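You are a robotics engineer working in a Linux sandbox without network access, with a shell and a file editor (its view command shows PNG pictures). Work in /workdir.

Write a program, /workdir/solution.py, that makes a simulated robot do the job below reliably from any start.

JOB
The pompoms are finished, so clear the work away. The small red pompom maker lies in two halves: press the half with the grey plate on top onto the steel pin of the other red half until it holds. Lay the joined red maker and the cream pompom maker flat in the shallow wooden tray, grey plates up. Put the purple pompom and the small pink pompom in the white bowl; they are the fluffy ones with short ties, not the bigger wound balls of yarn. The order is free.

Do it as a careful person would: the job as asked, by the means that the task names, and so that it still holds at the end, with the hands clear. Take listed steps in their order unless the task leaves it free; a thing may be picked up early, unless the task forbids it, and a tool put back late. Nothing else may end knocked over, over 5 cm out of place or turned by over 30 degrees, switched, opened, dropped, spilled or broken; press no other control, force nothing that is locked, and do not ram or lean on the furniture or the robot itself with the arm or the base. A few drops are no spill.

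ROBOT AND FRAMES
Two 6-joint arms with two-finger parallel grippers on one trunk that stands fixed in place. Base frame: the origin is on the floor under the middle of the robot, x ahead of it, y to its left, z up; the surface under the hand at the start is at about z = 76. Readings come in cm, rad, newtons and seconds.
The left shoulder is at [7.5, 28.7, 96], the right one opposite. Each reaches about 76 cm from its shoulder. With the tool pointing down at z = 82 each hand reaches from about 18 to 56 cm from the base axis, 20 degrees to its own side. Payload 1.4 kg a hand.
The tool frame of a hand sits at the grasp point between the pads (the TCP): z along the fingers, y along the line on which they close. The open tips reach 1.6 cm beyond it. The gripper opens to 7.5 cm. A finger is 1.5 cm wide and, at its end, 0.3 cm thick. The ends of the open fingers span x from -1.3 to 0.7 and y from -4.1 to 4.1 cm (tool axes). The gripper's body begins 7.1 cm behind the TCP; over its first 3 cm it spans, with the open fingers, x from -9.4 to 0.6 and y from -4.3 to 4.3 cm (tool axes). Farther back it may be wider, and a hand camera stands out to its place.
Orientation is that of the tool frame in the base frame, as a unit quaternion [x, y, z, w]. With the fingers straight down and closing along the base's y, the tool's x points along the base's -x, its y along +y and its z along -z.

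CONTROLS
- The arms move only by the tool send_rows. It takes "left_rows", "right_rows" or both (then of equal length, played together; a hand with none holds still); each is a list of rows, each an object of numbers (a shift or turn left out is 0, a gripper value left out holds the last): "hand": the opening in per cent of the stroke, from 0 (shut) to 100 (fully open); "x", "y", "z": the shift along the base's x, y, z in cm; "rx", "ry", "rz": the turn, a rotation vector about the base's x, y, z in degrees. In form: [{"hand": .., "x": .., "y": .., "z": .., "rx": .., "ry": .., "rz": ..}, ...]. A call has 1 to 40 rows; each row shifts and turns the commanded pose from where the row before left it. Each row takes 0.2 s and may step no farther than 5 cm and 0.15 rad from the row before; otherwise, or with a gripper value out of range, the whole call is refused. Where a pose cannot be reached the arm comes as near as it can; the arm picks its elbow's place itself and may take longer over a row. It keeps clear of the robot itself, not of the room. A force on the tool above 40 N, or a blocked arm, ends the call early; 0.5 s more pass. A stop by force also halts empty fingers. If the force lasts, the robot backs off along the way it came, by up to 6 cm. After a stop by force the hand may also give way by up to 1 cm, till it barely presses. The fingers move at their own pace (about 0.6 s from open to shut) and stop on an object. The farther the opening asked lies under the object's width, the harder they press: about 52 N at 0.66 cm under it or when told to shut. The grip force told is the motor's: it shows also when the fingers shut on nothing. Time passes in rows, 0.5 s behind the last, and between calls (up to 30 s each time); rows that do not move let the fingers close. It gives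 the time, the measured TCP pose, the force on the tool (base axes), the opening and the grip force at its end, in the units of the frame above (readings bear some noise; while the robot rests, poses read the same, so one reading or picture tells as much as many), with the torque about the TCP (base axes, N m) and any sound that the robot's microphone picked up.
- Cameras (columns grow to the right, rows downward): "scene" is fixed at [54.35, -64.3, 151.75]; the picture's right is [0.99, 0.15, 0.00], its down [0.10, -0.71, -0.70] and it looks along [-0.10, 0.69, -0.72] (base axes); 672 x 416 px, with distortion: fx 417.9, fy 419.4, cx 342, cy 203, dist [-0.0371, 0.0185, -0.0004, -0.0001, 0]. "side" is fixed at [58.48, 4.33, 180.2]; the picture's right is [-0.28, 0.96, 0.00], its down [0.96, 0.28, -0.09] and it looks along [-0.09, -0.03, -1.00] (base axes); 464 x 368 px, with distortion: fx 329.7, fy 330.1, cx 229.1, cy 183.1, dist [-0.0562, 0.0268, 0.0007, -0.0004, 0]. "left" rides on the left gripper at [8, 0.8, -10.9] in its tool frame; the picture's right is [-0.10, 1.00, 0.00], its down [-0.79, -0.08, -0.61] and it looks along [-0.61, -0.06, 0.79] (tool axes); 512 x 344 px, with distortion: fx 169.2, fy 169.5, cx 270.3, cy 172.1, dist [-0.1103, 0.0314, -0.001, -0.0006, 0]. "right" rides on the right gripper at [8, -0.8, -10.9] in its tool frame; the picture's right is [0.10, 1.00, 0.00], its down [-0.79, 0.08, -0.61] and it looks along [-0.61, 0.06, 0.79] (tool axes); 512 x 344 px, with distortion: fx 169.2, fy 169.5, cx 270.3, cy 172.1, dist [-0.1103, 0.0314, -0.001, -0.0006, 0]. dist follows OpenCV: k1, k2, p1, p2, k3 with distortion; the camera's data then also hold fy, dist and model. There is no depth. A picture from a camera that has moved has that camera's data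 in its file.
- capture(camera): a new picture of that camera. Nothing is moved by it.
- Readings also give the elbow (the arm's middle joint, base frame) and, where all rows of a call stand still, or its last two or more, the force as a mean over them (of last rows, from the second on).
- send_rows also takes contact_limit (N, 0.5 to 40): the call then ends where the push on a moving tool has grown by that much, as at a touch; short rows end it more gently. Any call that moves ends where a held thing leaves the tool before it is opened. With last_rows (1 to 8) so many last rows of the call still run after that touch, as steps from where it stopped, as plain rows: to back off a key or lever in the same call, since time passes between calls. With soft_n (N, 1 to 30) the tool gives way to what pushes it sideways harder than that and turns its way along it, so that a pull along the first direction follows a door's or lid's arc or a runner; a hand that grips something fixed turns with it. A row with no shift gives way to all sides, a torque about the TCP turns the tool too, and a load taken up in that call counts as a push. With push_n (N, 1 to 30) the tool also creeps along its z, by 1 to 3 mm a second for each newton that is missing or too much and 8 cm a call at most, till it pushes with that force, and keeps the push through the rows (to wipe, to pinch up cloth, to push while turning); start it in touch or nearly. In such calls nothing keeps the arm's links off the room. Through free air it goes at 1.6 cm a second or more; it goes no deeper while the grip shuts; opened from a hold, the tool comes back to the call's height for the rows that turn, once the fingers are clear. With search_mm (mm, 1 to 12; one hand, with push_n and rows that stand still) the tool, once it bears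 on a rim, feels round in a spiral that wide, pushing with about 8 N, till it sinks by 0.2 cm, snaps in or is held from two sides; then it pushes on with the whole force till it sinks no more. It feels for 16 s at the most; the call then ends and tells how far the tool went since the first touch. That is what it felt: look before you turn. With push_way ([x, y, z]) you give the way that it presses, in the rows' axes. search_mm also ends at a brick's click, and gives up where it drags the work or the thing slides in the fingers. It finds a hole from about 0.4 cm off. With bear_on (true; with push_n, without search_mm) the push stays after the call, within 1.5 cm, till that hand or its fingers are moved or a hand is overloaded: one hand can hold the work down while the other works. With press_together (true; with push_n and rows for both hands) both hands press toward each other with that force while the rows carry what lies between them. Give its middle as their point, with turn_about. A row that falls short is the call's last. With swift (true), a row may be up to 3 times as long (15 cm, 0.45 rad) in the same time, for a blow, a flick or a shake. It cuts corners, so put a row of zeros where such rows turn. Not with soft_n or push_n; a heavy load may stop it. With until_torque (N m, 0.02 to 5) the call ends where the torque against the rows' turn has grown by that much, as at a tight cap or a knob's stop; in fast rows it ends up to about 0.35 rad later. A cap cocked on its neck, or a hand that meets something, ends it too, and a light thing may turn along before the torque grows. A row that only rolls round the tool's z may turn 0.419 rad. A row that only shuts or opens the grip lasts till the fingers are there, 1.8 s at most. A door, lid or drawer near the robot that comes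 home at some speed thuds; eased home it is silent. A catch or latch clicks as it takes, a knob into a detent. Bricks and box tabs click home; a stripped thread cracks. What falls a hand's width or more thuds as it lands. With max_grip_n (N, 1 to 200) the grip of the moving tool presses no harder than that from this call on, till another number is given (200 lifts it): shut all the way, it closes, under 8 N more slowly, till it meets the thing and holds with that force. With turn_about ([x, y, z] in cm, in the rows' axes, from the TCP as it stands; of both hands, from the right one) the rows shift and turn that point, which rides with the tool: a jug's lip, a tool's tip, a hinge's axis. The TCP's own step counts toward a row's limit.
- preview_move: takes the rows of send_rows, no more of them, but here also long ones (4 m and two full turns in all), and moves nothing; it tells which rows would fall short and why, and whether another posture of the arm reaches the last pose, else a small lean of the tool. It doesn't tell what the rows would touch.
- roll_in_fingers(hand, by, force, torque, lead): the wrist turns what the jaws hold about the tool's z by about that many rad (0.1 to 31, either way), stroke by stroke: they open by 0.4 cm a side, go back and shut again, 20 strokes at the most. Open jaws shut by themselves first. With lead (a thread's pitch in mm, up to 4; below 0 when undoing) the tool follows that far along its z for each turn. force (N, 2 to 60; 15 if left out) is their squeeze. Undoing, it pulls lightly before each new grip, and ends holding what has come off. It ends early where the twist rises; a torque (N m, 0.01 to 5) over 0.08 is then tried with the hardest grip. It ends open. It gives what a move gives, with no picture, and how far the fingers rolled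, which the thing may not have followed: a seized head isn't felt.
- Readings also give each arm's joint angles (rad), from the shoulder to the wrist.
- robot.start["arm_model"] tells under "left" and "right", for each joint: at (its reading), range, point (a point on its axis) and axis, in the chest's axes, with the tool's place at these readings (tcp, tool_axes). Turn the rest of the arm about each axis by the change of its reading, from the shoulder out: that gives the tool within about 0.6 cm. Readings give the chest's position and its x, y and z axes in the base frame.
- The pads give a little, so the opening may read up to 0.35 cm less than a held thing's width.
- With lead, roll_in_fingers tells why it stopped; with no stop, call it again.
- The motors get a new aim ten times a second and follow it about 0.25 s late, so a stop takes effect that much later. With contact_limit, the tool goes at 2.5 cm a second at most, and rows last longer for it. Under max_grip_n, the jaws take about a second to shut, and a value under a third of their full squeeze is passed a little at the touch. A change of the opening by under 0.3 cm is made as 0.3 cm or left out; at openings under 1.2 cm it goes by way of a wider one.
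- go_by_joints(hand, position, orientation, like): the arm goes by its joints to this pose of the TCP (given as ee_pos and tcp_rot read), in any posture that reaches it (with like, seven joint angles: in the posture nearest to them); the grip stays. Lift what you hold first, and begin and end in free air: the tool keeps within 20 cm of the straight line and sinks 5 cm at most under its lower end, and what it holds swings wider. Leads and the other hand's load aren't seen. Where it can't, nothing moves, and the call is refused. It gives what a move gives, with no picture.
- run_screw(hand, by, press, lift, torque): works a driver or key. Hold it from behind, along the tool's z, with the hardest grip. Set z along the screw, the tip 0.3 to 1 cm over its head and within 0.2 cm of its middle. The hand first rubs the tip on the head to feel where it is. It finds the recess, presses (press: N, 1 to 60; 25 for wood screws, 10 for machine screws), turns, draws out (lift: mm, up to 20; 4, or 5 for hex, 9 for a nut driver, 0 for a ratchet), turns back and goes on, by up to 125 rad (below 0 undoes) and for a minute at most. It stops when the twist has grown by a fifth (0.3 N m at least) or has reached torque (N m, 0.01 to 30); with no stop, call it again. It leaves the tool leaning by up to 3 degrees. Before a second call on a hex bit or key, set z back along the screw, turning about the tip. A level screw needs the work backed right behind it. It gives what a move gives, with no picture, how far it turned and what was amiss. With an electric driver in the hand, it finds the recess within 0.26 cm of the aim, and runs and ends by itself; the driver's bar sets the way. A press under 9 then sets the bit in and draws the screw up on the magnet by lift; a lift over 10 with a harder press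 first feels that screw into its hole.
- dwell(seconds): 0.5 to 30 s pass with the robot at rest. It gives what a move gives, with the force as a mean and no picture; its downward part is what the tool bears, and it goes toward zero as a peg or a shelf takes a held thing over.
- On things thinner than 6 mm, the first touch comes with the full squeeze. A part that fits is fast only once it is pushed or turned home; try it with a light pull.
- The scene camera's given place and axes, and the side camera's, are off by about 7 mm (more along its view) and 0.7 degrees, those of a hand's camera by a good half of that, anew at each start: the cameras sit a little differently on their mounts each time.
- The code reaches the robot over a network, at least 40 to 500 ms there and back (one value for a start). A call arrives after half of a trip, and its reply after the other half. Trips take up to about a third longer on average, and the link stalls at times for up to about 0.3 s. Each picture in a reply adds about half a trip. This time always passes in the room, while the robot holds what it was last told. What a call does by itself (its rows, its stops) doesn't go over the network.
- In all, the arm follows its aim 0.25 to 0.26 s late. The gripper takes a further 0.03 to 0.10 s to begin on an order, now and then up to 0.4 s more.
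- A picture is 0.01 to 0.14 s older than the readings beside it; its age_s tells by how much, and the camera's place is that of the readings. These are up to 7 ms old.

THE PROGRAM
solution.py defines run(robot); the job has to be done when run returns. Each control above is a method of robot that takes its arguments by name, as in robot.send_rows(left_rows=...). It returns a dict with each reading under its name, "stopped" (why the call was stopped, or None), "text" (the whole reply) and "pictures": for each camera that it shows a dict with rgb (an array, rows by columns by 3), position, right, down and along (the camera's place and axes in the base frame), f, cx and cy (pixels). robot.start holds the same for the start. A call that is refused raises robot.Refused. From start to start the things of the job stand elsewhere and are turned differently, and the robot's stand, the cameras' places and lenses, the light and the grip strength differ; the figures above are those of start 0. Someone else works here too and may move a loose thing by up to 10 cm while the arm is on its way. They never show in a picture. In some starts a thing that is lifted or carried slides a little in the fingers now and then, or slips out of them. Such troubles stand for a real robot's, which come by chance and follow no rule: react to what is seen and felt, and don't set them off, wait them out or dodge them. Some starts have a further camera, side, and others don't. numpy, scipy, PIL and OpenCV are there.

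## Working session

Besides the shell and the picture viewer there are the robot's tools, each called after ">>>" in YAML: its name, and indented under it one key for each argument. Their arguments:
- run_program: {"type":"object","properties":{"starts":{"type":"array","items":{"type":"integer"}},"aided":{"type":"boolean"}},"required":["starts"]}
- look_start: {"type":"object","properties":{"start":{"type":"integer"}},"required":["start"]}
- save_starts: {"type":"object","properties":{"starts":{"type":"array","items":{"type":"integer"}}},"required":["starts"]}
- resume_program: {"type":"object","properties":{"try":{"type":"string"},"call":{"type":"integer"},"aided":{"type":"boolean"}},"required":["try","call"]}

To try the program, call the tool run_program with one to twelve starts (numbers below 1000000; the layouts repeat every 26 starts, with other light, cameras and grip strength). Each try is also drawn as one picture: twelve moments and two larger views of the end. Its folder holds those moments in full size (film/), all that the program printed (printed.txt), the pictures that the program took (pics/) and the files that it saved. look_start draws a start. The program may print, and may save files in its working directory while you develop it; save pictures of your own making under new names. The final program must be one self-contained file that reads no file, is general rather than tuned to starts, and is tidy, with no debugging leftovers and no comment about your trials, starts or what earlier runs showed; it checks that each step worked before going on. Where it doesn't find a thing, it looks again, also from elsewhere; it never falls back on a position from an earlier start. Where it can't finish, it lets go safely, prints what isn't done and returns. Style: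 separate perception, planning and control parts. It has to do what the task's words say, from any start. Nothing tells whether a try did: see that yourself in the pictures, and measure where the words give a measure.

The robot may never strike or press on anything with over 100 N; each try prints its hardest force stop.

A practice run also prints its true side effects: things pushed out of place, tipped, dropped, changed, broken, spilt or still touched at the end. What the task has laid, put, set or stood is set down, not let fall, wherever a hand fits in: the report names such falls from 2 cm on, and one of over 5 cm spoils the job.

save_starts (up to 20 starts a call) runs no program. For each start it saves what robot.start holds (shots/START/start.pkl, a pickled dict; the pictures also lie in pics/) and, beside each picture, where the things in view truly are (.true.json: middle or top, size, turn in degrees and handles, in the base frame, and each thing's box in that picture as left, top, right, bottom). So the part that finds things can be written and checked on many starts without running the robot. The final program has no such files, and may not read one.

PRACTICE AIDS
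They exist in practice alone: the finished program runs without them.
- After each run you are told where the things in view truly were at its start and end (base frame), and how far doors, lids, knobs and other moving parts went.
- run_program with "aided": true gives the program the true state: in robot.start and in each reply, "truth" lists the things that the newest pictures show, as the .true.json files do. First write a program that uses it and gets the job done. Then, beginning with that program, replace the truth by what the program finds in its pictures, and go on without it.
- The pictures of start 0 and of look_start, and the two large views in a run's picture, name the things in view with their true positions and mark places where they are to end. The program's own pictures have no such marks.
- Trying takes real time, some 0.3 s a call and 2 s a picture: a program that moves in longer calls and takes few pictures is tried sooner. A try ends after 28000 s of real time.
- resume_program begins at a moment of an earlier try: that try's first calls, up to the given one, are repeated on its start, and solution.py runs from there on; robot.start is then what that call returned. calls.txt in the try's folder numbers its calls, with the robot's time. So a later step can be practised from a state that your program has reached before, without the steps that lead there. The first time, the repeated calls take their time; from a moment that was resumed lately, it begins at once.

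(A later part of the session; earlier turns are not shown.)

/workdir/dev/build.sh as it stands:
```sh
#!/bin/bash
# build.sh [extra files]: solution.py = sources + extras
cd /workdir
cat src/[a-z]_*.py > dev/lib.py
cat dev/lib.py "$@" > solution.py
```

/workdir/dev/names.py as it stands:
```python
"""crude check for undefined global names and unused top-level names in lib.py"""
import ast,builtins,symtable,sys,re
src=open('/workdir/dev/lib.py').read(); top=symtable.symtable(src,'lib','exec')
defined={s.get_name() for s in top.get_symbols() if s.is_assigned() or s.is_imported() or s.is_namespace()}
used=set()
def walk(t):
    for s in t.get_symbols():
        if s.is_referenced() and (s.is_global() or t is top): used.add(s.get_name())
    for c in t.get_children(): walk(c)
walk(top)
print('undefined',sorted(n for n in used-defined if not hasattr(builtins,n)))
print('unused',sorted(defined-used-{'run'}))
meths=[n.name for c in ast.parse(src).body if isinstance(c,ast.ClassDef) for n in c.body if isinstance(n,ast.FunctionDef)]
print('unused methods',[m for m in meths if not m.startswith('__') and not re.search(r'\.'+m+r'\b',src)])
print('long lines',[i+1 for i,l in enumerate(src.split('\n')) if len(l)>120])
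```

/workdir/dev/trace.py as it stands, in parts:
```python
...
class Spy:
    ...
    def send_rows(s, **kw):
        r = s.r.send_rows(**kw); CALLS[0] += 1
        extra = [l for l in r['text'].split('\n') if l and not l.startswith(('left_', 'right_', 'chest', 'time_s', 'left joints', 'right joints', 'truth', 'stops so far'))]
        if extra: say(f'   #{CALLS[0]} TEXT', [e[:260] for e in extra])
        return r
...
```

View /workdir/v/s.png

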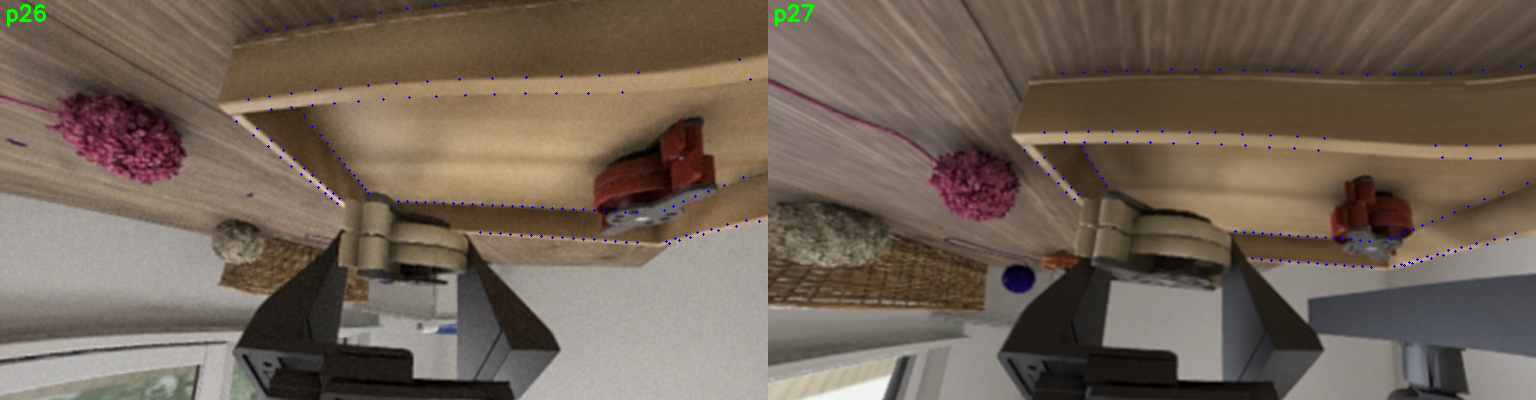

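```bash
cd /workdir && awk '$1>=108 && $1<=127' runs/030_start174005/moves.txt | cut -c1-170; echo; sed -n '112,140p' runs/029_start174005/calls.txt | tr '\n' '|'; echo; for r in runs/026_* runs/028_*; do a=$(grep -m1 threaded $r/trace.txt | sed -E 's/ *#([0-9]+).*/\1/'); b=$(grep -m1 "pressed snap" $r/trace.txt | sed -E 's/ *#([0-9]+).*/\1/'); echo -n "$((b-a)) "; done
```

```text
108 r lower<thread pos [36.42 -2.32 79.62] lag [0.55 0.51 1.31] [ 0.7 -1.6  0.6] F [-0.7, 0.0, 6.1] w 4.48 51.0 t 189.3
109 r lower<thread pos [36.41 -2.31 79.58] lag [0.54 0.52 1.47] [ 0.7 -1.6  0.6] F [-1.4, -0.2, 6.1] w 4.48 51.0 t 190.5
110 r lower<thread pos [36.42 -2.31 79.57] lag [0.55 0.52 1.66] [ 0.7 -1.8  0.6] F [-1.0, -1.9, 7.7] w 4.48 51.3 t 191.6
111 r lower<thread pos [36.43 -2.32 79.53] lag [0.56 0.51 1.82] [ 0.7 -1.8  0.6] F [-0.8, -0.6, 7.4] w 4.48 51.4 t 192.7
113 r press_down<join pos [36.49 -2.32 79.47] lag [0.62 0.51 2.26] [ 0.6 -1.9  0.4] F [-4.0, -2.3, 11.8] w 4.48 50.7 t 194.6
114 r press_down<join pos [36.52 -2.3  79.44] lag [0.69 0.53 2.73] [ 0.7 -2.   0.3] F [-2.3, -1.5, 12.2] w 4.48 50.7 t 195.8
115 r press_down<join pos [36.55 -2.27 79.4 ] lag [0.79 0.58 3.19] [ 0.7 -2.3  0.2] F [-2.3, -1.9, 15.0] w 4.48 50.4 t 197.0
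116 r press_down<join pos [36.71 -2.16 79.19] lag [1.03 0.72 3.48] [ 0.9 -3.3  0.1] F [-2.8, -1.1, 16.2] w 4.48 51.2 t 198.1
117 r press_down<join pos [36.75 -2.13 79.12] lag [1.27 0.86 3.91] [ 0.9 -4.1  0.2] F [-5.6, -2.8, 18.1] w 4.48 51.3 t 199.2
118 r press_down<join pos [36.82 -2.1  79.09] lag [1.56 1.03 4.38] [ 0.9 -4.7  0. ] F [-2.0, 0.4, 19.7] w 4.48 51.1 t 200.5
119 r press_down<join pos [36.84 -2.07 79.05] lag [1.85 1.21 4.84] [ 0.8 -5.6 -0. ] F [-3.2, -0.4, 21.3] w 4.48 50.5 t 201.6
120 r press_down<join pos [36.85 -2.1  78.98] lag [2.15 1.36 5.27] [ 0.9 -6.5  0.1] F [-3.9, -3.0, 24.7] w 4.48 51.0 t 202.9
121 r press_down<join pos [36.91 -2.07 78.93] lag [2.5  1.54 5.72] [ 1.  -7.3  0.2] F [-5.2, -2.6, 26.3] w 4.48 51.0 t 204.0
122 r press_down<join pos [36.94 -2.04 78.88] lag [2.87 1.74 6.17] [ 1.1 -8.2  0.3] F [-4.6, 0.5, 28.1] w 4.48 50.7 t 205.2
123 r press_down<join pos [36.9  -2.12 78.64] lag [3.19 1.86 6.43] [ 1.2 -8.7  0.4] F [-4.8, 0.2, 29.4] w 4.48 50.5 t 206.3
124 r press_down<join pos [36.74 -2.24 78.3 ] lag [3.36 1.88 6.59] [ 1.  -9.1  0.5] F [-4.9, 0.0, 32.7] w 4.48 51.5 t 207.4
125 r relax<press_down pos [37.17 -2.1  79.48] lag [0.43 0.14 1.18] [ 0.2 -1.4  0.1] F [-4.6, -4.6, 4.8] w 4.48 51.2 t 209.8
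126 r rise<join pos [36.6  -2.42 81.84] lag [-0.14 -0.18 -0.74] [-1.   0.3  0.4] F [1.6, 0.8, -2.0] w 4.48 50.9 t 211.5
127 r approach<join pos [35.12 -1.12 81.86] lag [-0.08 -0.15 -0.72] [-0.9  0.5  0.4] F [1.6, 2.2, -2.3] w 4.48 51.1 t 212.8

112 187.2 s capture|113 188.6 s send_rows|114 189.7 s send_rows|115 190.9 s send_rows|116 192.0 s send_rows|117 193.2 s send_rows|118 194.4 s send_rows|119 195.5 s send_rows|120 196.8 s send_rows|121 198.0 s send_rows|122 199.1 s send_rows|123 200.3 s send_rows|124 201.5 s send_rows|125 202.6 s send_rows|126 203.7 s send_rows|127 204.8 s send_rows|128 207.3 s send_rows|129 208.7 s send_rows|130 210.0 s send_rows|131 212.6 s send_rows|132 213.7 s send_rows|133 215.1 s send_rows|134 216.2 s send_rows|135 217.3 s send_rows|136 226.3 s send_rows|137 228.2 s send_rows|138 228.6 s capture|139 229.3 s capture|140 243.1 s send_rows|
9 6 5 7 6 8 6 5 6 4 7 7 5 8 6 7 5 5 4 6 5 6 6 6 
```

```bash
cd /workdir && for r in runs/02[0-8]_* runs/030_*; do [ -f $r/moves.txt ] || continue; grep -E "^[0-9]+ . press_down<" $r/moves.txt | sed -E 's/^([0-9]+) . ([a-z_<]+) .* F \[([^]]*)\].*/\1 \2 \3/' | tr -d ',' | awk -v n=$(basename $r) '{f=sqrt($3*$3+$4*$4+$5*$5); if ($1!=last+1 && NR>1) {printf "%s:%.0f ", kind, m; m=0}; if(f>m)m=f; last=$1; kind=($2~/home/)?"H":"J"} END {if (NR) printf "%s:%.0f(%s)\n", kind, m, n}'; done | awk '{printf "%s  ", $0} END {print ""}' | sed 's/_start/_/g' | fold -w 200
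```

```text
J:20(020_26)  J:16(020_27)  J:17(020_28)  J:18(020_29)  J:21(020_30)  J:17(020_31)  J:15(020_32)  J:20(020_33)  J:19(020_34)  J:14(020_35)  J:14(020_36)  J:35 H:37(020_37)  J:15(022_28)  J:19(022_33) 
 J:18(022_36)  J:17(022_37)  J:19(022_38)  J:19(022_39)  J:17(023_40)  J:20(023_41)  J:18(023_42)  J:19(023_43)  J:20(023_44)  J:18(023_45)  J:17(023_46)  J:20(023_47)  J:17(023_48)  J:18(023_49)  J:1
9(023_50)  J:25(023_51)  J:16(024_52)  J:16(024_54)  J:18(024_55)  J:18(024_56)  J:17(024_57)  J:16(025_53)  J:17(025_58)  J:17(025_59)  J:18(025_61)  J:21(025_80)  J:21(026_104)  J:18(026_105)  J:16(
026_106)  J:18(026_107)  J:17(026_108)  J:22(026_109)  J:18(026_110)  J:16(026_112)  J:17(026_113)  J:15(026_117)  J:21(026_120)  J:17(026_129)  J:18(028_193173)  J:19(028_267532)  J:17(028_420416)  J
:18(028_424621)  J:19(028_435507)  J:17(028_49672)  J:11(028_611166)  J:16(028_633770)  J:17(028_793664)  J:20(028_799521)  J:18(028_88625)  J:20(028_903407)  J:33(030_174005)  J:17(030_476484)  
```

```bash
cd /workdir && grep -nE "threaded|pressed|snap|SETBACK|left behind|beneath" runs/020_start37/trace.txt | cut -c1-170; grep -E "press_down" runs/020_start37/moves.txt | cut -c1-150; cat runs/020_start37/printed.txt; ls -d runs/*_start37; for r in runs/*_start37; do grep -E "pressed" $r/trace.txt; done
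```

```text
11:   #35 p6 beneath 0.86 rel [-0.47  0.34  2.63] tilt [ 3.9 -0.2] toolz 80.81 true [-0.3  0.2  3. ]
12:   #38 p7 beneath 0.93 rel [0.07 0.3  2.83] tilt [0.5 0.7] toolz 81.03 true [0.2 0.2 3.3]
13:   #40 p8 beneath 0.86 rel [ 0.   -0.02  2.77] tilt [0.3 0.8] toolz 81.02 true [ 0.2 -0.1  3.3]
16:   #54 p9 beneath 0.86 rel [-0.3  -0.23  2.79] tilt [-0.4 -1.9] toolz 80.99 true [ 0.  -0.4  3.2]
17:   #59 p10 beneath 0.84 rel [-0.26 -0.05  2.82] tilt [0.6 1. ] toolz 81.10 true [ 0.  -0.2  3.3]
18:   #62 p11 beneath 0.88 rel [0.01 0.15 2.85] tilt [ 0.6 -0.2] toolz 81.16 true [0.3 0.  3.4]
19:   #64 p12 beneath 0.88 rel [-0.01  0.06  2.86] tilt [ 0.5 -0.4] toolz 81.17 true [ 0.3 -0.1  3.4]
22:   #78 p13 beneath 0.69 rel [-0.74 -0.57  2.61] tilt [1.9 2.2] toolz 80.91 true [-0.4 -0.7  3.1]
23:   #81 p14 beneath 0.89 rel [ 0.13 -0.12  3.03] tilt [-0.   0.9] toolz 81.36 true [ 0.5 -0.2  3.7]
24:   #86 p15 beneath 0.89 rel [-0.12  0.08  2.88] tilt [ 0.8 -2.4] toolz 81.28 true [ 0.3 -0.1  3.5]
25:   #92 p16 beneath 0.84 rel [-0.04  0.16  2.86] tilt [ 1.1 -2. ] toolz 81.27 true [ 0.4 -0.1  3.5]
26:   #96 p17 beneath 0.82 rel [-0.07  0.15  3.2 ] tilt [-0.  -0.6] toolz 81.56 true [ 0.4 -0.2  3.8]
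28:   #118 threaded True [-0.02 -0.16  0.85]
29:   #134 pressed snap=False z 79.2
30:   #138 SETBACK the halves have not snapped together
37:   #192 pressed snap=False z 77.7
49:   #221 SETBACK the red maker is not to be seen
61:   #250 SETBACK the red maker is not to be seen
73:   #279 SETBACK the red maker is not to be seen
85:   #308 SETBACK the red maker is not to be seen
97:   #337 SETBACK the red maker is not to be seen
109:   #366 SETBACK the red maker is not to be seen
121:   #395 SETBACK the red maker is not to be seen
133:   #424 SETBACK the red maker is not to be seen
119 r press_down<join pos [ 38.69 -10.24  79.16] lag [0.43 0.12 2.23] [ 0.  -1.5 -0. ] F [-1.4, -1.1, 9.6] w 4.5 58.2 t 139.6
120 r press_down<join pos [ 38.68 -10.21  79.12] lag [0.43 0.14 2.69] [ 0.1 -1.5 -0.2] F [-0.4, 0.1, 11.0] w 4.5 58.7 t 140.6
121 r press_down<join pos [ 38.67 -10.2   79.08] lag [0.43 0.16 3.15] [ 0.1 -1.6 -0.3] F [-1.0, -0.8, 12.8] w 4.5 58.0 t 141.7
122 r press_down<join pos [ 38.71 -10.22  79.07] lag [0.47 0.16 3.64] [ 0.2 -1.7 -0.4] F [1.2, 1.5, 15.1] w 4.5 58.4 t 142.7
123 r press_down<join pos [ 38.7  -10.21  78.97] lag [0.48 0.18 4.04] [ 0.  -1.6 -0.5] F [-3.9, -2.8, 17.0] w 4.5 58.0 t 143.7
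124 r press_down<join pos [ 38.74 -10.24  78.92] lag [0.55 0.16 4.49] [-0.1 -1.6 -0.7] F [-1.9, -0.7, 18.7] w 4.5 57.9 t 144.7
125 r press_down<join pos [ 38.71 -10.21  78.88] lag [0.56 0.19 4.95] [-0.3 -1.5 -0.8] F [-2.0, -2.5, 21.0] w 4.5 58.0 t 145.7
126 r press_down<join pos [ 38.76 -10.26  78.84] lag [0.64 0.15 5.41] [-0.4 -1.5 -1.1] F [1.3, 2.1, 24.1] w 4.5 58.4 t 146.9
127 r press_down<join pos [ 38.73 -10.22  78.8 ] lag [0.68 0.17 5.87] [-0.5 -1.4 -1.2] F [1.9, 1.5, 25.6] w 4.5 58.4 t 148.0
128 r press_down<join pos [ 38.68 -10.21  78.76] lag [0.67 0.19 6.33] [-0.7 -1.4 -1.4] F [1.7, 1.0, 26.4] w 4.5 58.4 t 149.0
129 r press_down<join pos [ 38.73 -10.24  78.72] lag [0.72 0.17 6.79] [-0.8 -1.3 -1.5] F [-1.3, 0.0, 28.5] w 4.5 57.9 t 150.0
130 r press_down<join pos [ 38.62 -10.31  78.62] lag [0.66 0.09 7.19] [-1.  -1.1 -1.7] F [-1.6, -0.2, 31.0] w 4.5 57.9 t 151.0
131 r press_down<join pos [ 38.46 -10.35  78.32] lag [ 0.46 -0.    7.39] [-1.4 -0.7 -1.8] F [-0.8, -0.6, 31.9] w 4.5 57.9 t 152.0
132 r press_down<join pos [ 38.51 -10.37  78.19] lag [ 0.36 -0.11  7.76] [-1.8 -0.4 -2.1] F [-1.7, -0.4, 33.9] w 4.5 58.2 t 153.0
133 r press_down<join pos [ 38.46 -10.32  78.08] lag [ 0.2  -0.15  8.15] [-2.1  0.1 -2.3] F [-2.5, -1.4, 35.1] w 4.5 58.0 t 154.0
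134 r relax<press_down pos [ 38.64 -10.34  79.2 ] lag [ 0.18 -0.02  1.12] [ 0.2 -0.6 -0.3] F [-5.1, -2.6, 2.8] w 4.5 57.8 t 156.3
172 r press_down<press_home pos [ 39.08 -10.19  80.71] lag [0.45 0.08 2.17] [ 0.2 -1.4 -0.1] F [-1.9, -1.3, 8.9] w 0.0 44.6 t 212.9
173 r press_down<press_home pos [ 39.12 -10.16  80.67] lag [0.52 0.09 2.63] [ 0.1 -1.7  0. ] F [-1.6, -1.5, 10.4] w 0.0 44.2 t 213.9
174 r press_down<press_home pos [ 39.16 -10.12  80.62] lag [0.62 0.13 3.08] [-0.1 -2.   0.1] F [-4.8, -2.3, 11.3] w 0.0 44.7 t 214.9
175 r press_down<press_home pos [ 39.21 -10.18  80.57] lag [0.77 0.1  3.53] [-0.2 -2.3 -0.1] F [-1.3, -0.7, 13.7] w 0.0 44.1 t 215.9
176 r press_down<press_home pos [ 39.23 -10.18  80.53] lag [0.91 0.08 3.99] [-0.4 -2.7 -0.1] F [-2.5, -2.4, 15.6] w 0.0 44.6 t 216.9
177 r press_down<press_home pos [ 39.23 -10.12  80.5 ] lag [1.05 0.13 4.46] [-0.5 -3.1 -0.3] F [2.2, 1.0, 18.4] w 0.0 44.8 t 217.9
178 r press_down<press_home pos [ 39.27 -10.18  80.43] lag [1.23 0.1  4.89] [-0.6 -3.3 -0.2] F [-2.0, -1.2, 20.7] w 0.0 44.0 t 219.0
179 r press_down<press_home pos [ 39.29 -10.2   80.4 ] lag [1.42 0.06 5.36] [-0.7 -3.6 -0.4] F [-1.8, -0.4, 22.4] w 0.0 44.6 t 220.0
180 r press_down<press_home pos [ 39.17 -10.02  80.37] lag [1.48 0.22 5.83] [-0.7 -3.9 -0.2] F [-2.4, -1.9, 24.3] w 0.0 44.6 t 221.0
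181 r press_down<press_home pos [ 39.29 -10.18  80.31] lag [1.7  0.15 6.27] [-0.8 -4.3 -0.4] F [0.6, 0.7, 26.6] w 0.0 44.4 t 222.2
182 r press_down<press_home pos [ 40.91 -10.09  78.92] lag [3.5  0.23 5.38] [-0.3 -7.9 -0. ] F [1.1, -0.5, 9.1] w 0.0 44.5 t 223.3
183 r press_down<press_home pos [ 40.29 -10.12  77.41] lag [4.2  0.25 4.37] [-0.  -9.2  0.3] F [0.8, -2.9, 18.2] w 0.0 44.2 t 224.7
184 r press_down<press_home pos [ 40.25 -10.03  77.39] lag [5.04 0.37 4.85] [  0.2 -10.9   0.7] F [4.4, -2.5, 20.2] w 0.0 44.4 t 225.7
185 r press_down<press_home pos [ 40.11 -10.11  77.28] lag [5.75 0.38 5.24] [  0.2 -12.3   1. ] F [2.9, -2.2, 21.8] w 0.0 44.3 t 226.7
186 r press_down<press_home pos [ 39.96 -10.1   77.16] lag [6.36 0.42 5.62] [  0.2 -13.5   1.3] F [4.5, -4.4, 24.5] w 0.0 44.8 t 227.7
187 r press_down<press_home pos [ 39.95 -10.09  77.12] lag [7.   0.48 6.08] [  0.3 -14.8   1.6] F [5.2, -3.1, 26.4] w 0.0 44.7 t 228.8
188 r press_down<press_home pos [ 39.87 -10.1   76.89] lag [7.56 0.51 6.35] [  0.  -16.    1.9] F [6.4, -3.1, 28.2] w 0.0 44.2 t 229.8
189 r press_down<press_home pos [ 39.78 -10.12  76.65] lag [8.06 0.54 6.61] [ -0.3 -16.8   2.1] F [8.1, -1.7, 29.4] w 0.0 44.4 t 230.8
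190 r press_down<press_home pos [ 39.78 -10.07  76.62] lag [8.59 0.61 7.08] [ -0.5 -17.7   2.4] F [8.6, -2.6, 32.5] w 0.0 44.3 t 231.8
191 r press_down<press_home pos [ 39.76 -10.05  76.58] lag [9.09 0.7  7.54] [ -0.6 -18.9   2.6] F [10.0, -2.1, 35.1] w 0.0 44.5 t 232.8
192 r relax<press_down pos [ 40.4  -10.24  77.7 ] lag [ 0.64 -0.19  1.12] [-0.  -1.7 -0.4] F [-5.8, -4.4, 3.7] w 0.0 44.2 t 235.6
Looking again: the halves have not snapped together.
Looking again: the red maker is not to be seen.
Looking again: the red maker is not to be seen.
Looking again: the red maker is not to be seen.
Looking again: the red maker is not to be seen.
Looking again: the red maker is not to be seen.
Looking again: the red maker is not to be seen.
Looking again: the red maker is not to be seen.
Looking again: the red maker is not to be seen.
Not done: the red maker is not in the wooden tray.
calls 646 pictures 135 time 1498.9 cpu 98
runs/020_start37
runs/022_start37
   #134 pressed snap=False z 79.2
   #192 pressed snap=False z 77.7
   #77 pressed snap=True z 79.47
```

```bash
cd /workdir && sed -n '146,178p' runs/029_start174005/calls.txt | awk '{printf "%s:%.1f%s ", $1, $2-l, ($4=="capture"?"c":""); l=$2} END {print ""}'; cat > solution.py <<'EOF'
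import numpy as np
def run(robot):
    r = robot.start
    def show(tag, r):
        print(tag, r["right_ee_pos"], r["right_contact_force"], r["right_grip_width"], "snap" in r.get("text", ""))
    show("start", r)
    for k in range(22):
        r = robot.send_rows(right_rows=[{"z": -0.4}])
        show(k, r)
        if "snap" in r["text"] or r["stopped"] or np.linalg.norm(r["right_contact_force"]) > 37:
            break
    robot.send_rows(right_rows=[{"z": 3.0}] * 5)
EOF
```

```text
146:250.4c 147:1.7 148:1.9 149:1.2 150:1.1 151:1.1 152:1.1 153:1.2 154:1.1 155:1.1 156:1.2 157:1.1 158:1.1 159:1.1 160:1.1 161:1.2 162:1.1 163:1.1 164:1.2 165:1.1 166:1.2 167:1.1 168:1.2 169:1.1 170:1.1 171:1.1 172:1.9 173:2.5 174:1.6 175:9.0 176:1.7 177:0.4c 178:0.6c 
```

>>> resume_program:
  try: "029_start174005"
  call: 162
  aided: false

```text
start 174005: the program ran to its end; ended at 283 s after 11 calls; force stops 0; side effects: none; picture: runs/031_start174005/film.png
truly, at the start (base frame, cm): pompom maker middle [37.6, -3.6, 76.8], turned 134.0 degrees; wooden tray top [37.8, 13.5, 76.3], turned 11.0 degrees; pompom middle [70.9, -5.2, 78.6]; bowl top [59.0, -19.0, 76.8], turned 100.0 degrees; pompom middle [58.3, 15.0, 78.0]; wooden tray middle [37.8, 13.5, 77.5], turned 11.0 degrees; red second lower arch middle [37.4, -4.3, 77.1], turned to 0.0 degrees (shut 0.0, open 180.0); red first lower arch middle [37.8, -2.9, 77.1], turned to 0.0 degrees (shut 0.0, open 180.0); pompom maker half middle [46.0, -17.0, 76.8], turned -90.0 degrees; red first upper arch middle [45.3, -17.4, 76.5], turned to 0.0 degrees (shut 0.0, open 180.0); red second upper arch middle [46.7, -16.7, 76.5], turned to 0.0 degrees (shut 0.0, open 180.0); cereal bowl middle [59.0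, -19.0, 79.4], turned 100.0 degrees; cream first upper arch middle [60.9, 0.7, 78.1], turned to 0.0 degrees (shut 0.0, open 180.0); pompom maker half middle [62.0, 1.0, 78.5], turned -90.0 degrees; pompom tie middle [63.0, 12.3, 76.4]; cream first lower arch middle [60.9, 0.7, 77.2], turned to 0.0 degrees (shut 0.0, open 180.0)
truly, at the end (base frame, cm): pompom maker middle [37.9, -2.7, 76.8], turned 132.0 degrees; wooden tray top [37.8, 13.5, 76.3], turned 11.0 degrees; pompom middle [70.9, -5.2, 78.6]; bowl top [59.0, -19.0, 76.8], turned 100.0 degrees; pompom middle [58.3, 15.0, 78.0]; pompom maker half middle [37.9, -2.7, 78.5], turned -48.0 degrees; red first upper arch middle [37.6, -3.5, 78.2], turned to 0.0 degrees (shut 0.0, open 180.0); red second upper arch middle [38.1, -2.0, 78.2], turned to 0.0 degrees (shut 0.0, open 180.0); red second lower arch middle [37.6, -3.5, 77.1], turned to 0.0 degrees (shut 0.0, open 180.0); red first lower arch middle [38.1, -2.0, 77.1], turned to 0.0 degrees (shut 0.0, open 180.0); wooden tray middle [37.8, 13.5, 77.5], turned 11.0 degrees; cream first upper arch middle [60.9, 0.7, 78.1], turned to 0.0 degrees (shut 0.0, open 180.0); cream first lower arch middle [60.9, 0.7, 77.2], turned to 0.0 degrees (shut 0.0, open 180.0); pompom maker half middle [62.0, 1.0, 78.5], turned -90.0 degrees; cream second upper arch middle [63.1, 1.3, 78.1], turned to 0.0 degrees (shut 0.0, open 180.0); cereal bowl middle [59.0, -19.0, 79.4], turned 100.0 degrees
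truly, parts that move: red second lower arch turns from 0 (shut) to 180 (open) degrees: 0 at the start, 0 to 0 on the way, 0 at the end; red first lower arch turns from 0 (shut) to 180 (open) degrees: 0 at the start, 0 to 0 on the way, 0 at the end; red first upper arch turns from 0 (shut) to 180 (open) degrees: 0 at the start, 0 to 0 on the way, 0 at the end; red second upper arch turns from 0 (shut) to 180 (open) degrees: 0 at the start, 0 to 0 on the way, 0 at the end; cream first upper arch turns from 0 (shut) to 180 (open) degrees: 0 at the start, 0 to 0 on the way, 0 at the end; cream first lower arch turns from 0 (shut) to 180 (open) degrees: 0 at the start, 0 to 0 on the way, 0 at the end; cream second upper arch turns from 0 (shut) to 180 (open) degrees: 0 at the start, 0 to 0 on the way, 0 at the end; orange first upper arch turns from 0 (shut) to 180 (open) degrees: 0 at the start, 0 to 0 on the way, 0 at the end
start [37.57, -1.79, 81.3] [-4.2, -2.3, 4.5] 0.0 False
0 [37.57, -1.75, 81.27] [-3.6, -2.8, 6.5] 0.0 False
1 [37.58, -1.69, 81.2] [-3.8, -2.8, 7.3] 0.0 False
2 [37.61, -1.66, 81.16] [-2.3, -3.2, 9.5] 0.0 False
3 [37.61, -1.62, 81.14] [-2.7, -2.0, 10.6] 0.0 False
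4 [37.64, -1.56, 81.11] [-2.0, -1.1, 12.1] 0.0 False
5 [37.67, -1.47, 81.07] [-2.6, 0.2, 14.3] 0.0 False
6 [37.65, -1.37, 81.07] [-1.1, -2.2, 15.7] 0.0 False
7 [37.68, -1.29, 81.0] [-3.1, -2.8, 16.2] 0.0 False
8 [37.71, -1.21, 80.98] [-3.7, -2.6, 18.4] 0.0 False
9 [37.8, -1.15, 80.97] [-1.7, -1.6, 20.8] 0.0 True
```

```bash
cd /workdir && dev/build.sh && python3 dev/names.py && wc -l solution.py && diff dev/final_029.py solution.py; grep -cE "pickle|truth|TRACE" solution.py; ls runs | sed 's/.*_start//' | sort -n | uniq | grep -xE "122825|236707|758217|216145|225586|3288|9321|357150|367421|282870|283937|493213"; cp solution.py dev/final_032.py
```

```text
undefined []
unused []
unused methods []
long lines []
1997 solution.py
512c512
<     """How well an outline lies on the picture's edges, on the whole and in its weakest fifth."""
---
>     """How well an outline lies on the picture's edges: on the whole, in its weakest fifth and at the thing's ends."""
515a516
>     at_ends: float = 0.0
547,549c548,551
<     hits = (clarity * np.exp(-0.5 * (offsets / slack) ** 2))[np.argsort(heading(outline.points - pose.pos))]
<     fifths = np.convolve(np.tile(hits, 2), np.ones(len(hits) // 5), "valid") / (len(hits) // 5)
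<     return Match(pose, float(hits.mean()), float(fifths.min()), outline.seen_share)
---
>     hits, bearings = clarity * np.exp(-0.5 * (offsets / slack) ** 2), heading(pose.inverse()(outline.points))
>     fifths = np.convolve(np.tile(hits[bearings.argsort()], 2), np.ones(len(hits) // 5), "valid") / (len(hits) // 5)
>     ends = hits[np.abs(wrap(bearings, np.pi)) < 0.58]
>     return Match(pose, hits.mean(), fifths.min(), ends.sum() / (len(ends) + 8), outline.seen_share)
648a651,652
>     if fills_picture and kind is TRAY:
>         score *= np.interp(match.at_ends, [0.0, 0.55], [0.5, 1.0])
0
```

>>> run_program:
  starts: [122825,236707,758217,216145,225586,3288,9321,357150,367421,282870,283937,493213]
  aided: false

```text
start 122825: the program ran to its end; ended at 554 s after 352 calls; force stops 0; side effects: none; picture: runs/032_start122825/film.png
truly, at the start (base frame, cm): pompom maker middle [39.1, -7.9, 76.8], turned 98.0 degrees; wooden tray top [38.1, 19.8, 76.3], turned -79.0 degrees; pompom maker middle [62.0, -4.0, 76.8], turned -90.0 degrees; pompom middle [70.9, -10.2, 78.6]; bowl top [66.3, -27.4, 76.8], turned -7.0 degrees; pompom middle [58.3, 10.0, 78.0]; red second lower arch middle [38.5, -8.3, 77.1], turned to 0.0 degrees (shut 0.0, open 180.0); red first lower arch middle [39.7, -7.5, 77.1], turned to 0.0 degrees (shut 0.0, open 180.0); wooden tray middle [38.1, 19.8, 77.5], turned -79.0 degrees; pompom maker half middle [46.0, -22.0, 76.8], turned -90.0 degrees; red first upper arch middle [45.3, -22.4, 76.5], turned to 0.0 degrees (shut 0.0, open 180.0); red second upper arch middle [46.7, -21.7, 76.5], turned to 0.0 degrees (shut 0.0, open 180.0); cream first upper arch middle [60.9, -4.3, 78.1], turned to 0.0 degrees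 (shut 0.0, open 180.0); pompom maker half middle [62.0, -4.0, 78.5], turned -90.0 degrees; cream first lower arch middle [60.9, -4.3, 77.2], turned to 0.0 degrees (shut 0.0, open 180.0); cream second upper arch middle [63.1, -3.7, 78.1], turned to 0.0 degrees (shut 0.0, open 180.0)
truly, at the end (base frame, cm): pompom maker middle [37.1, 26.0, 77.2], turned -103.0 degrees; wooden tray top [38.1, 19.8, 76.3], turned -79.0 degrees; pompom maker middle [39.5, 14.0, 77.2], turned -147.0 degrees; pompom middle [67.9, -27.1, 79.7]; bowl top [66.3, -27.4, 76.8], turned -7.0 degrees; pompom middle [62.6, -26.7, 80.0]; pompom maker half middle [37.1, 26.0, 78.9], turned 71.0 degrees; red second upper arch middle [36.4, 25.9, 78.6], turned to 0.0 degrees (shut 0.0, open 180.0); red first upper arch middle [37.9, 26.1, 78.6], turned to 0.0 degrees (shut 0.0, open 180.0); red first lower arch middle [36.4, 25.8, 77.5], turned to 0.0 degrees (shut 0.0, open 180.0); red second lower arch middle [37.9, 26.2, 77.5], turned to 0.0 degrees (shut 0.0, open 180.0); wooden tray middle [38.1, 19.8, 77.5], turned -79.0 degrees; cream first upper arch middle [38.6, 14.7, 78.5], turned to 0.0 degrees (shut 0.0, open 180.0); pompom maker half middle [39.5, 14.0, 78.9], turned -147.0 degrees; cream first lower arch middle [38.6, 14.7, 77.6], turned to 0.0 degrees (shut 0.0, open 180.0); cream second upper arch middle [40.3, 13.2, 78.5], turned to 0.0 degrees (shut 0.0, open 180.0)
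truly, parts that move: red second lower arch turns from 0 (shut) to 180 (open) degrees: 0 at the start, 0 to 0 on the way, 0 at the end; red first lower arch turns from 0 (shut) to 180 (open) degrees: 0 at the start, 0 to 0 on the way, 0 at the end; red first upper arch turns from 0 (shut) to 180 (open) degrees: 0 at the start, 0 to 0 on the way, 0 at the end; red second upper arch turns from 0 (shut) to 180 (open) degrees: 0 at the start, 0 to 0 on the way, 0 at the end; cream first upper arch turns from 0 (shut) to 180 (open) degrees: 0 at the start, 0 to 0 on the way, 0 at the end; cream first lower arch turns from 0 (shut) to 180 (open) degrees: 0 at the start, 0 to 0 on the way, 0 at the end; cream second upper arch turns from 0 (shut) to 180 (open) degrees: 0 at the start, 0 to 0 on the way, 0 at the end; orange first upper arch turns from 0 (shut) to 180 (open) degrees: 0 at the start, 0 to 0 on the way, 0 at the end
Done: both makers lie in the tray and both pompoms in the bowl.

start 236707: the program ran to its end; ended at 455 s after 302 calls; force stops 0; side effects: none; picture: runs/032_start236707/film.png
truly, at the start (base frame, cm): pompom maker middle [43.0, -10.3, 76.8], turned 144.0 degrees; wooden tray top [32.8, 19.9, 76.3], turned -49.0 degrees; pompom middle [65.9, -10.2, 78.6]; bowl top [68.4, -27.8, 76.8], turned 179.0 degrees; pompom middle [53.3, 10.0, 78.0]; wooden tray middle [32.8, 19.9, 77.5], turned -49.0 degrees; pompom maker half middle [41.0, -22.0, 76.8], turned -90.0 degrees; red first upper arch middle [40.3, -22.4, 76.5], turned to 0.0 degrees (shut 0.0, open 180.0); red second upper arch middle [41.7, -21.7, 76.5], turned to 0.0 degrees (shut 0.0, open 180.0); red second lower arch middle [42.9, -11.1, 77.1],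 turned to 0.0 degrees (shut 0.0, open 180.0); red first lower arch middle [43.1, -9.6, 77.1], turned to 0.0 degrees (shut 0.0, open 180.0); cream first upper arch middle [55.9, -4.3, 78.1], turned to 0.0 degrees (shut 0.0, open 180.0); pompom maker half middle [57.0, -4.0, 78.5], turned -90.0 degrees; cream first lower arch middle [55.9, -4.3, 77.2], turned to 0.0 degrees (shut 0.0, open 180.0); cream second upper arch middle [58.1, -3.7, 78.1], turned to 0.0 degrees (shut 0.0, open 180.0); cream second lower arch middle [58.1, -3.7, 77.2], turned to 0.0 degrees (shut 0.0, open 180.0)
truly, at the end (base frame, cm): wooden tray top [32.8, 19.9, 76.3], turned -49.0 degrees; pompom middle [70.6, -27.5, 79.7]; pompom middle [65.3, -27.6, 79.6]; pompom maker half middle [29.2, 24.8, 78.9], turned -93.0 degrees; cream first upper arch middle [28.1, 24.5, 78.5], turned to 0.0 degrees (shut 0.0, open 180.0); cream second upper arch middle [30.3, 25.0, 78.5], turned to 0.0 degrees (shut 0.0, open 180.0); cream first lower arch middle [28.1, 24.5, 77.6], turned to 0.0 degrees (shut 0.0, open 180.0); cream second lower arch middle [30.3, 25.0, 77.6], turned to 0.0 degrees (shut 0.0, open 180.0); wooden tray middle [32.8, 19.9, 77.5], turned -49.0 degrees; orange first upper arch middle [54.9, 40.4, 78.1], turned to 0.0 degrees (shut 0.0, open 180.0); red first upper arch middle [33.8, 15.1, 78.6], turned to 0.0 degrees (shut 0.0, open 180.0); orange first lower arch middle [54.9, 40.4, 77.2], turned to 0.0 degrees (shut 0.0, open 180.0); comb middle [52.5, 58.0, 76.2], turned -82.0 degrees; pompom maker half middle [34.1, 14.4, 78.9], turned 176.0 degrees; pompom maker half middle [56.5, 40.5, 78.5], turned -98.0 degrees; red second lower arch middle [33.9, 15.1, 77.5], turned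 to 0.0 degrees (shut 0.0, open 180.0)
truly, parts that move: red first upper arch turns from 0 (shut) to 180 (open) degrees: 0 at the start, 0 to 0 on the way, 0 at the end; red second upper arch turns from 0 (shut) to 180 (open) degrees: 0 at the start, 0 to 0 on the way, 0 at the end; red second lower arch turns from 0 (shut) to 180 (open) degrees: 0 at the start, 0 to 0 on the way, 0 at the end; red first lower arch turns from 0 (shut) to 180 (open) degrees: 0 at the start, 0 to 0 on the way, 0 at the end; cream first upper arch turns from 0 (shut) to 180 (open) degrees: 0 at the start, 0 to 0 on the way, 0 at the end; cream first lower arch turns from 0 (shut) to 180 (open) degrees: 0 at the start, 0 to 0 on the way, 0 at the end; cream second upper arch turns from 0 (shut) to 180 (open) degrees: 0 at the start, 0 to 0 on the way, 0 at the end; cream second lower arch turns from 0 (shut) to 180 (open) degrees: 0 at the start, 0 to 0 on the way, 0 at the end
Done: both makers lie in the tray and both pompoms in the bowl.

start 758217: the program ran to its end; ended at 674 s after 330 calls; force stops 0; side effects: none; picture: runs/032_start758217/film.png
truly, at the start (base frame, cm): pompom maker middle [32.2, -0.2, 76.8], turned 178.0 degrees; wooden tray top [35.9, 30.8, 76.3], turned -62.0 degrees; pompom middle [65.9, -5.2, 78.6]; bowl top [62.0, -26.3, 76.8], turned 116.0 degrees; pompom middle [53.3, 15.0, 78.0]; red first lower arch middle [31.9, 0.5, 77.1], turned to 0.0 degrees (shut 0.0, open 180.0); red second lower arch middle [32.5, -0.9, 77.1], turned to 0.0 degrees (shut 0.0, open 180.0); pompom maker half middle [41.0, -17.0, 76.8], turned -90.0 degrees; red first upper arch middle [40.3, -17.3, 76.5], turned to 0.0 degrees (shut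 0.0, open 180.0); red second upper arch middle [41.7, -16.7, 76.5], turned to 0.0 degrees (shut 0.0, open 180.0); wooden tray middle [35.9, 30.8, 77.5], turned -62.0 degrees; cream first upper arch middle [55.9, 0.7, 78.1], turned to 0.0 degrees (shut 0.0, open 180.0); pompom maker half middle [57.0, 1.0, 78.5], turned -90.0 degrees; cream first lower arch middle [55.9, 0.7, 77.2], turned to 0.0 degrees (shut 0.0, open 180.0); cream second upper arch middle [58.1, 1.3, 78.1], turned to 0.0 degrees (shut 0.0, open 180.0); pompom tie middle [58.0, 12.3, 76.4]
truly, at the end (base frame, cm): wooden tray top [35.9, 30.8, 76.3], turned -62.0 degrees; pompom middle [63.6, -26.2, 79.5]; bowl top [62.0, -26.3, 76.8], turned 116.0 degrees; pompom middle [58.4, -26.6, 80.1]; pompom maker half middle [33.3, 36.4, 78.9], turned -93.0 degrees; red first upper arch middle [32.6, 36.1, 78.6], turned to 0.0 degrees (shut 0.0, open 180.0); red second upper arch middle [34.0, 36.8, 78.6], turned to 0.0 degrees (shut 0.0, open 180.0); red second lower arch middle [32.6, 36.1, 77.5], turned to 0.0 degrees (shut 0.0, open 180.0); red first lower arch middle [34.0, 36.8, 77.5], turned to 0.0 degrees (shut 0.0, open 180.0); wooden tray middle [35.9, 30.8, 77.5], turned -62.0 degrees; pompom maker half middle [38.0, 25.4, 78.9], turned -105.0 degrees; cream first upper arch middle [36.8, 25.4, 78.5], turned to 0.0 degrees (shut 0.0, open 180.0); cream first lower arch middle [36.8, 25.4, 77.6], turned to 0.0 degrees (shut 0.0, open 180.0); cream second upper arch middle [39.1, 25.4, 78.5], turned to 0.0 degrees (shut 0.0, open 180.0); cream second lower arch middle [39.1, 25.4, 77.6], turned to 0.0 degrees (shut 0.0, open 180.0); orange first upper arch middle [54.9, 45.4, 78.1], turned to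 0.0 degrees (shut 0.0, open 180.0)
truly, parts that move: red first lower arch turns from 0 (shut) to 180 (open) degrees: 0 at the start, 0 to 0 on the way, 0 at the end; red second lower arch turns from 0 (shut) to 180 (open) degrees: 0 at the start, 0 to 0 on the way, 0 at the end; red first upper arch turns from 0 (shut) to 180 (open) degrees: 0 at the start, 0 to 0 on the way, 0 at the end; red second upper arch turns from 0 (shut) to 180 (open) degrees: 0 at the start, 0 to 0 on the way, 0 at the end; cream first upper arch turns from 0 (shut) to 180 (open) degrees: 0 at the start, 0 to 0 on the way, 0 at the end; cream first lower arch turns from 0 (shut) to 180 (open) degrees: 0 at the start, 0 to 0 on the way, 0 at the end; cream second upper arch turns from 0 (shut) to 180 (open) degrees: 0 at the start, 0 to 0 on the way, 0 at the end; orange first upper arch turns from 0 (shut) to 180 (open) degrees: 0 at the start, 0 to 0 on the way, 0 at the end
Looking again: the pink pompom has moved.
Done: both makers lie in the tray and both pompoms in the bowl.

start 216145: the program ran to its end; ended at 556 s after 383 calls; force stops 0; side effects: none; picture: runs/032_start216145/film.png
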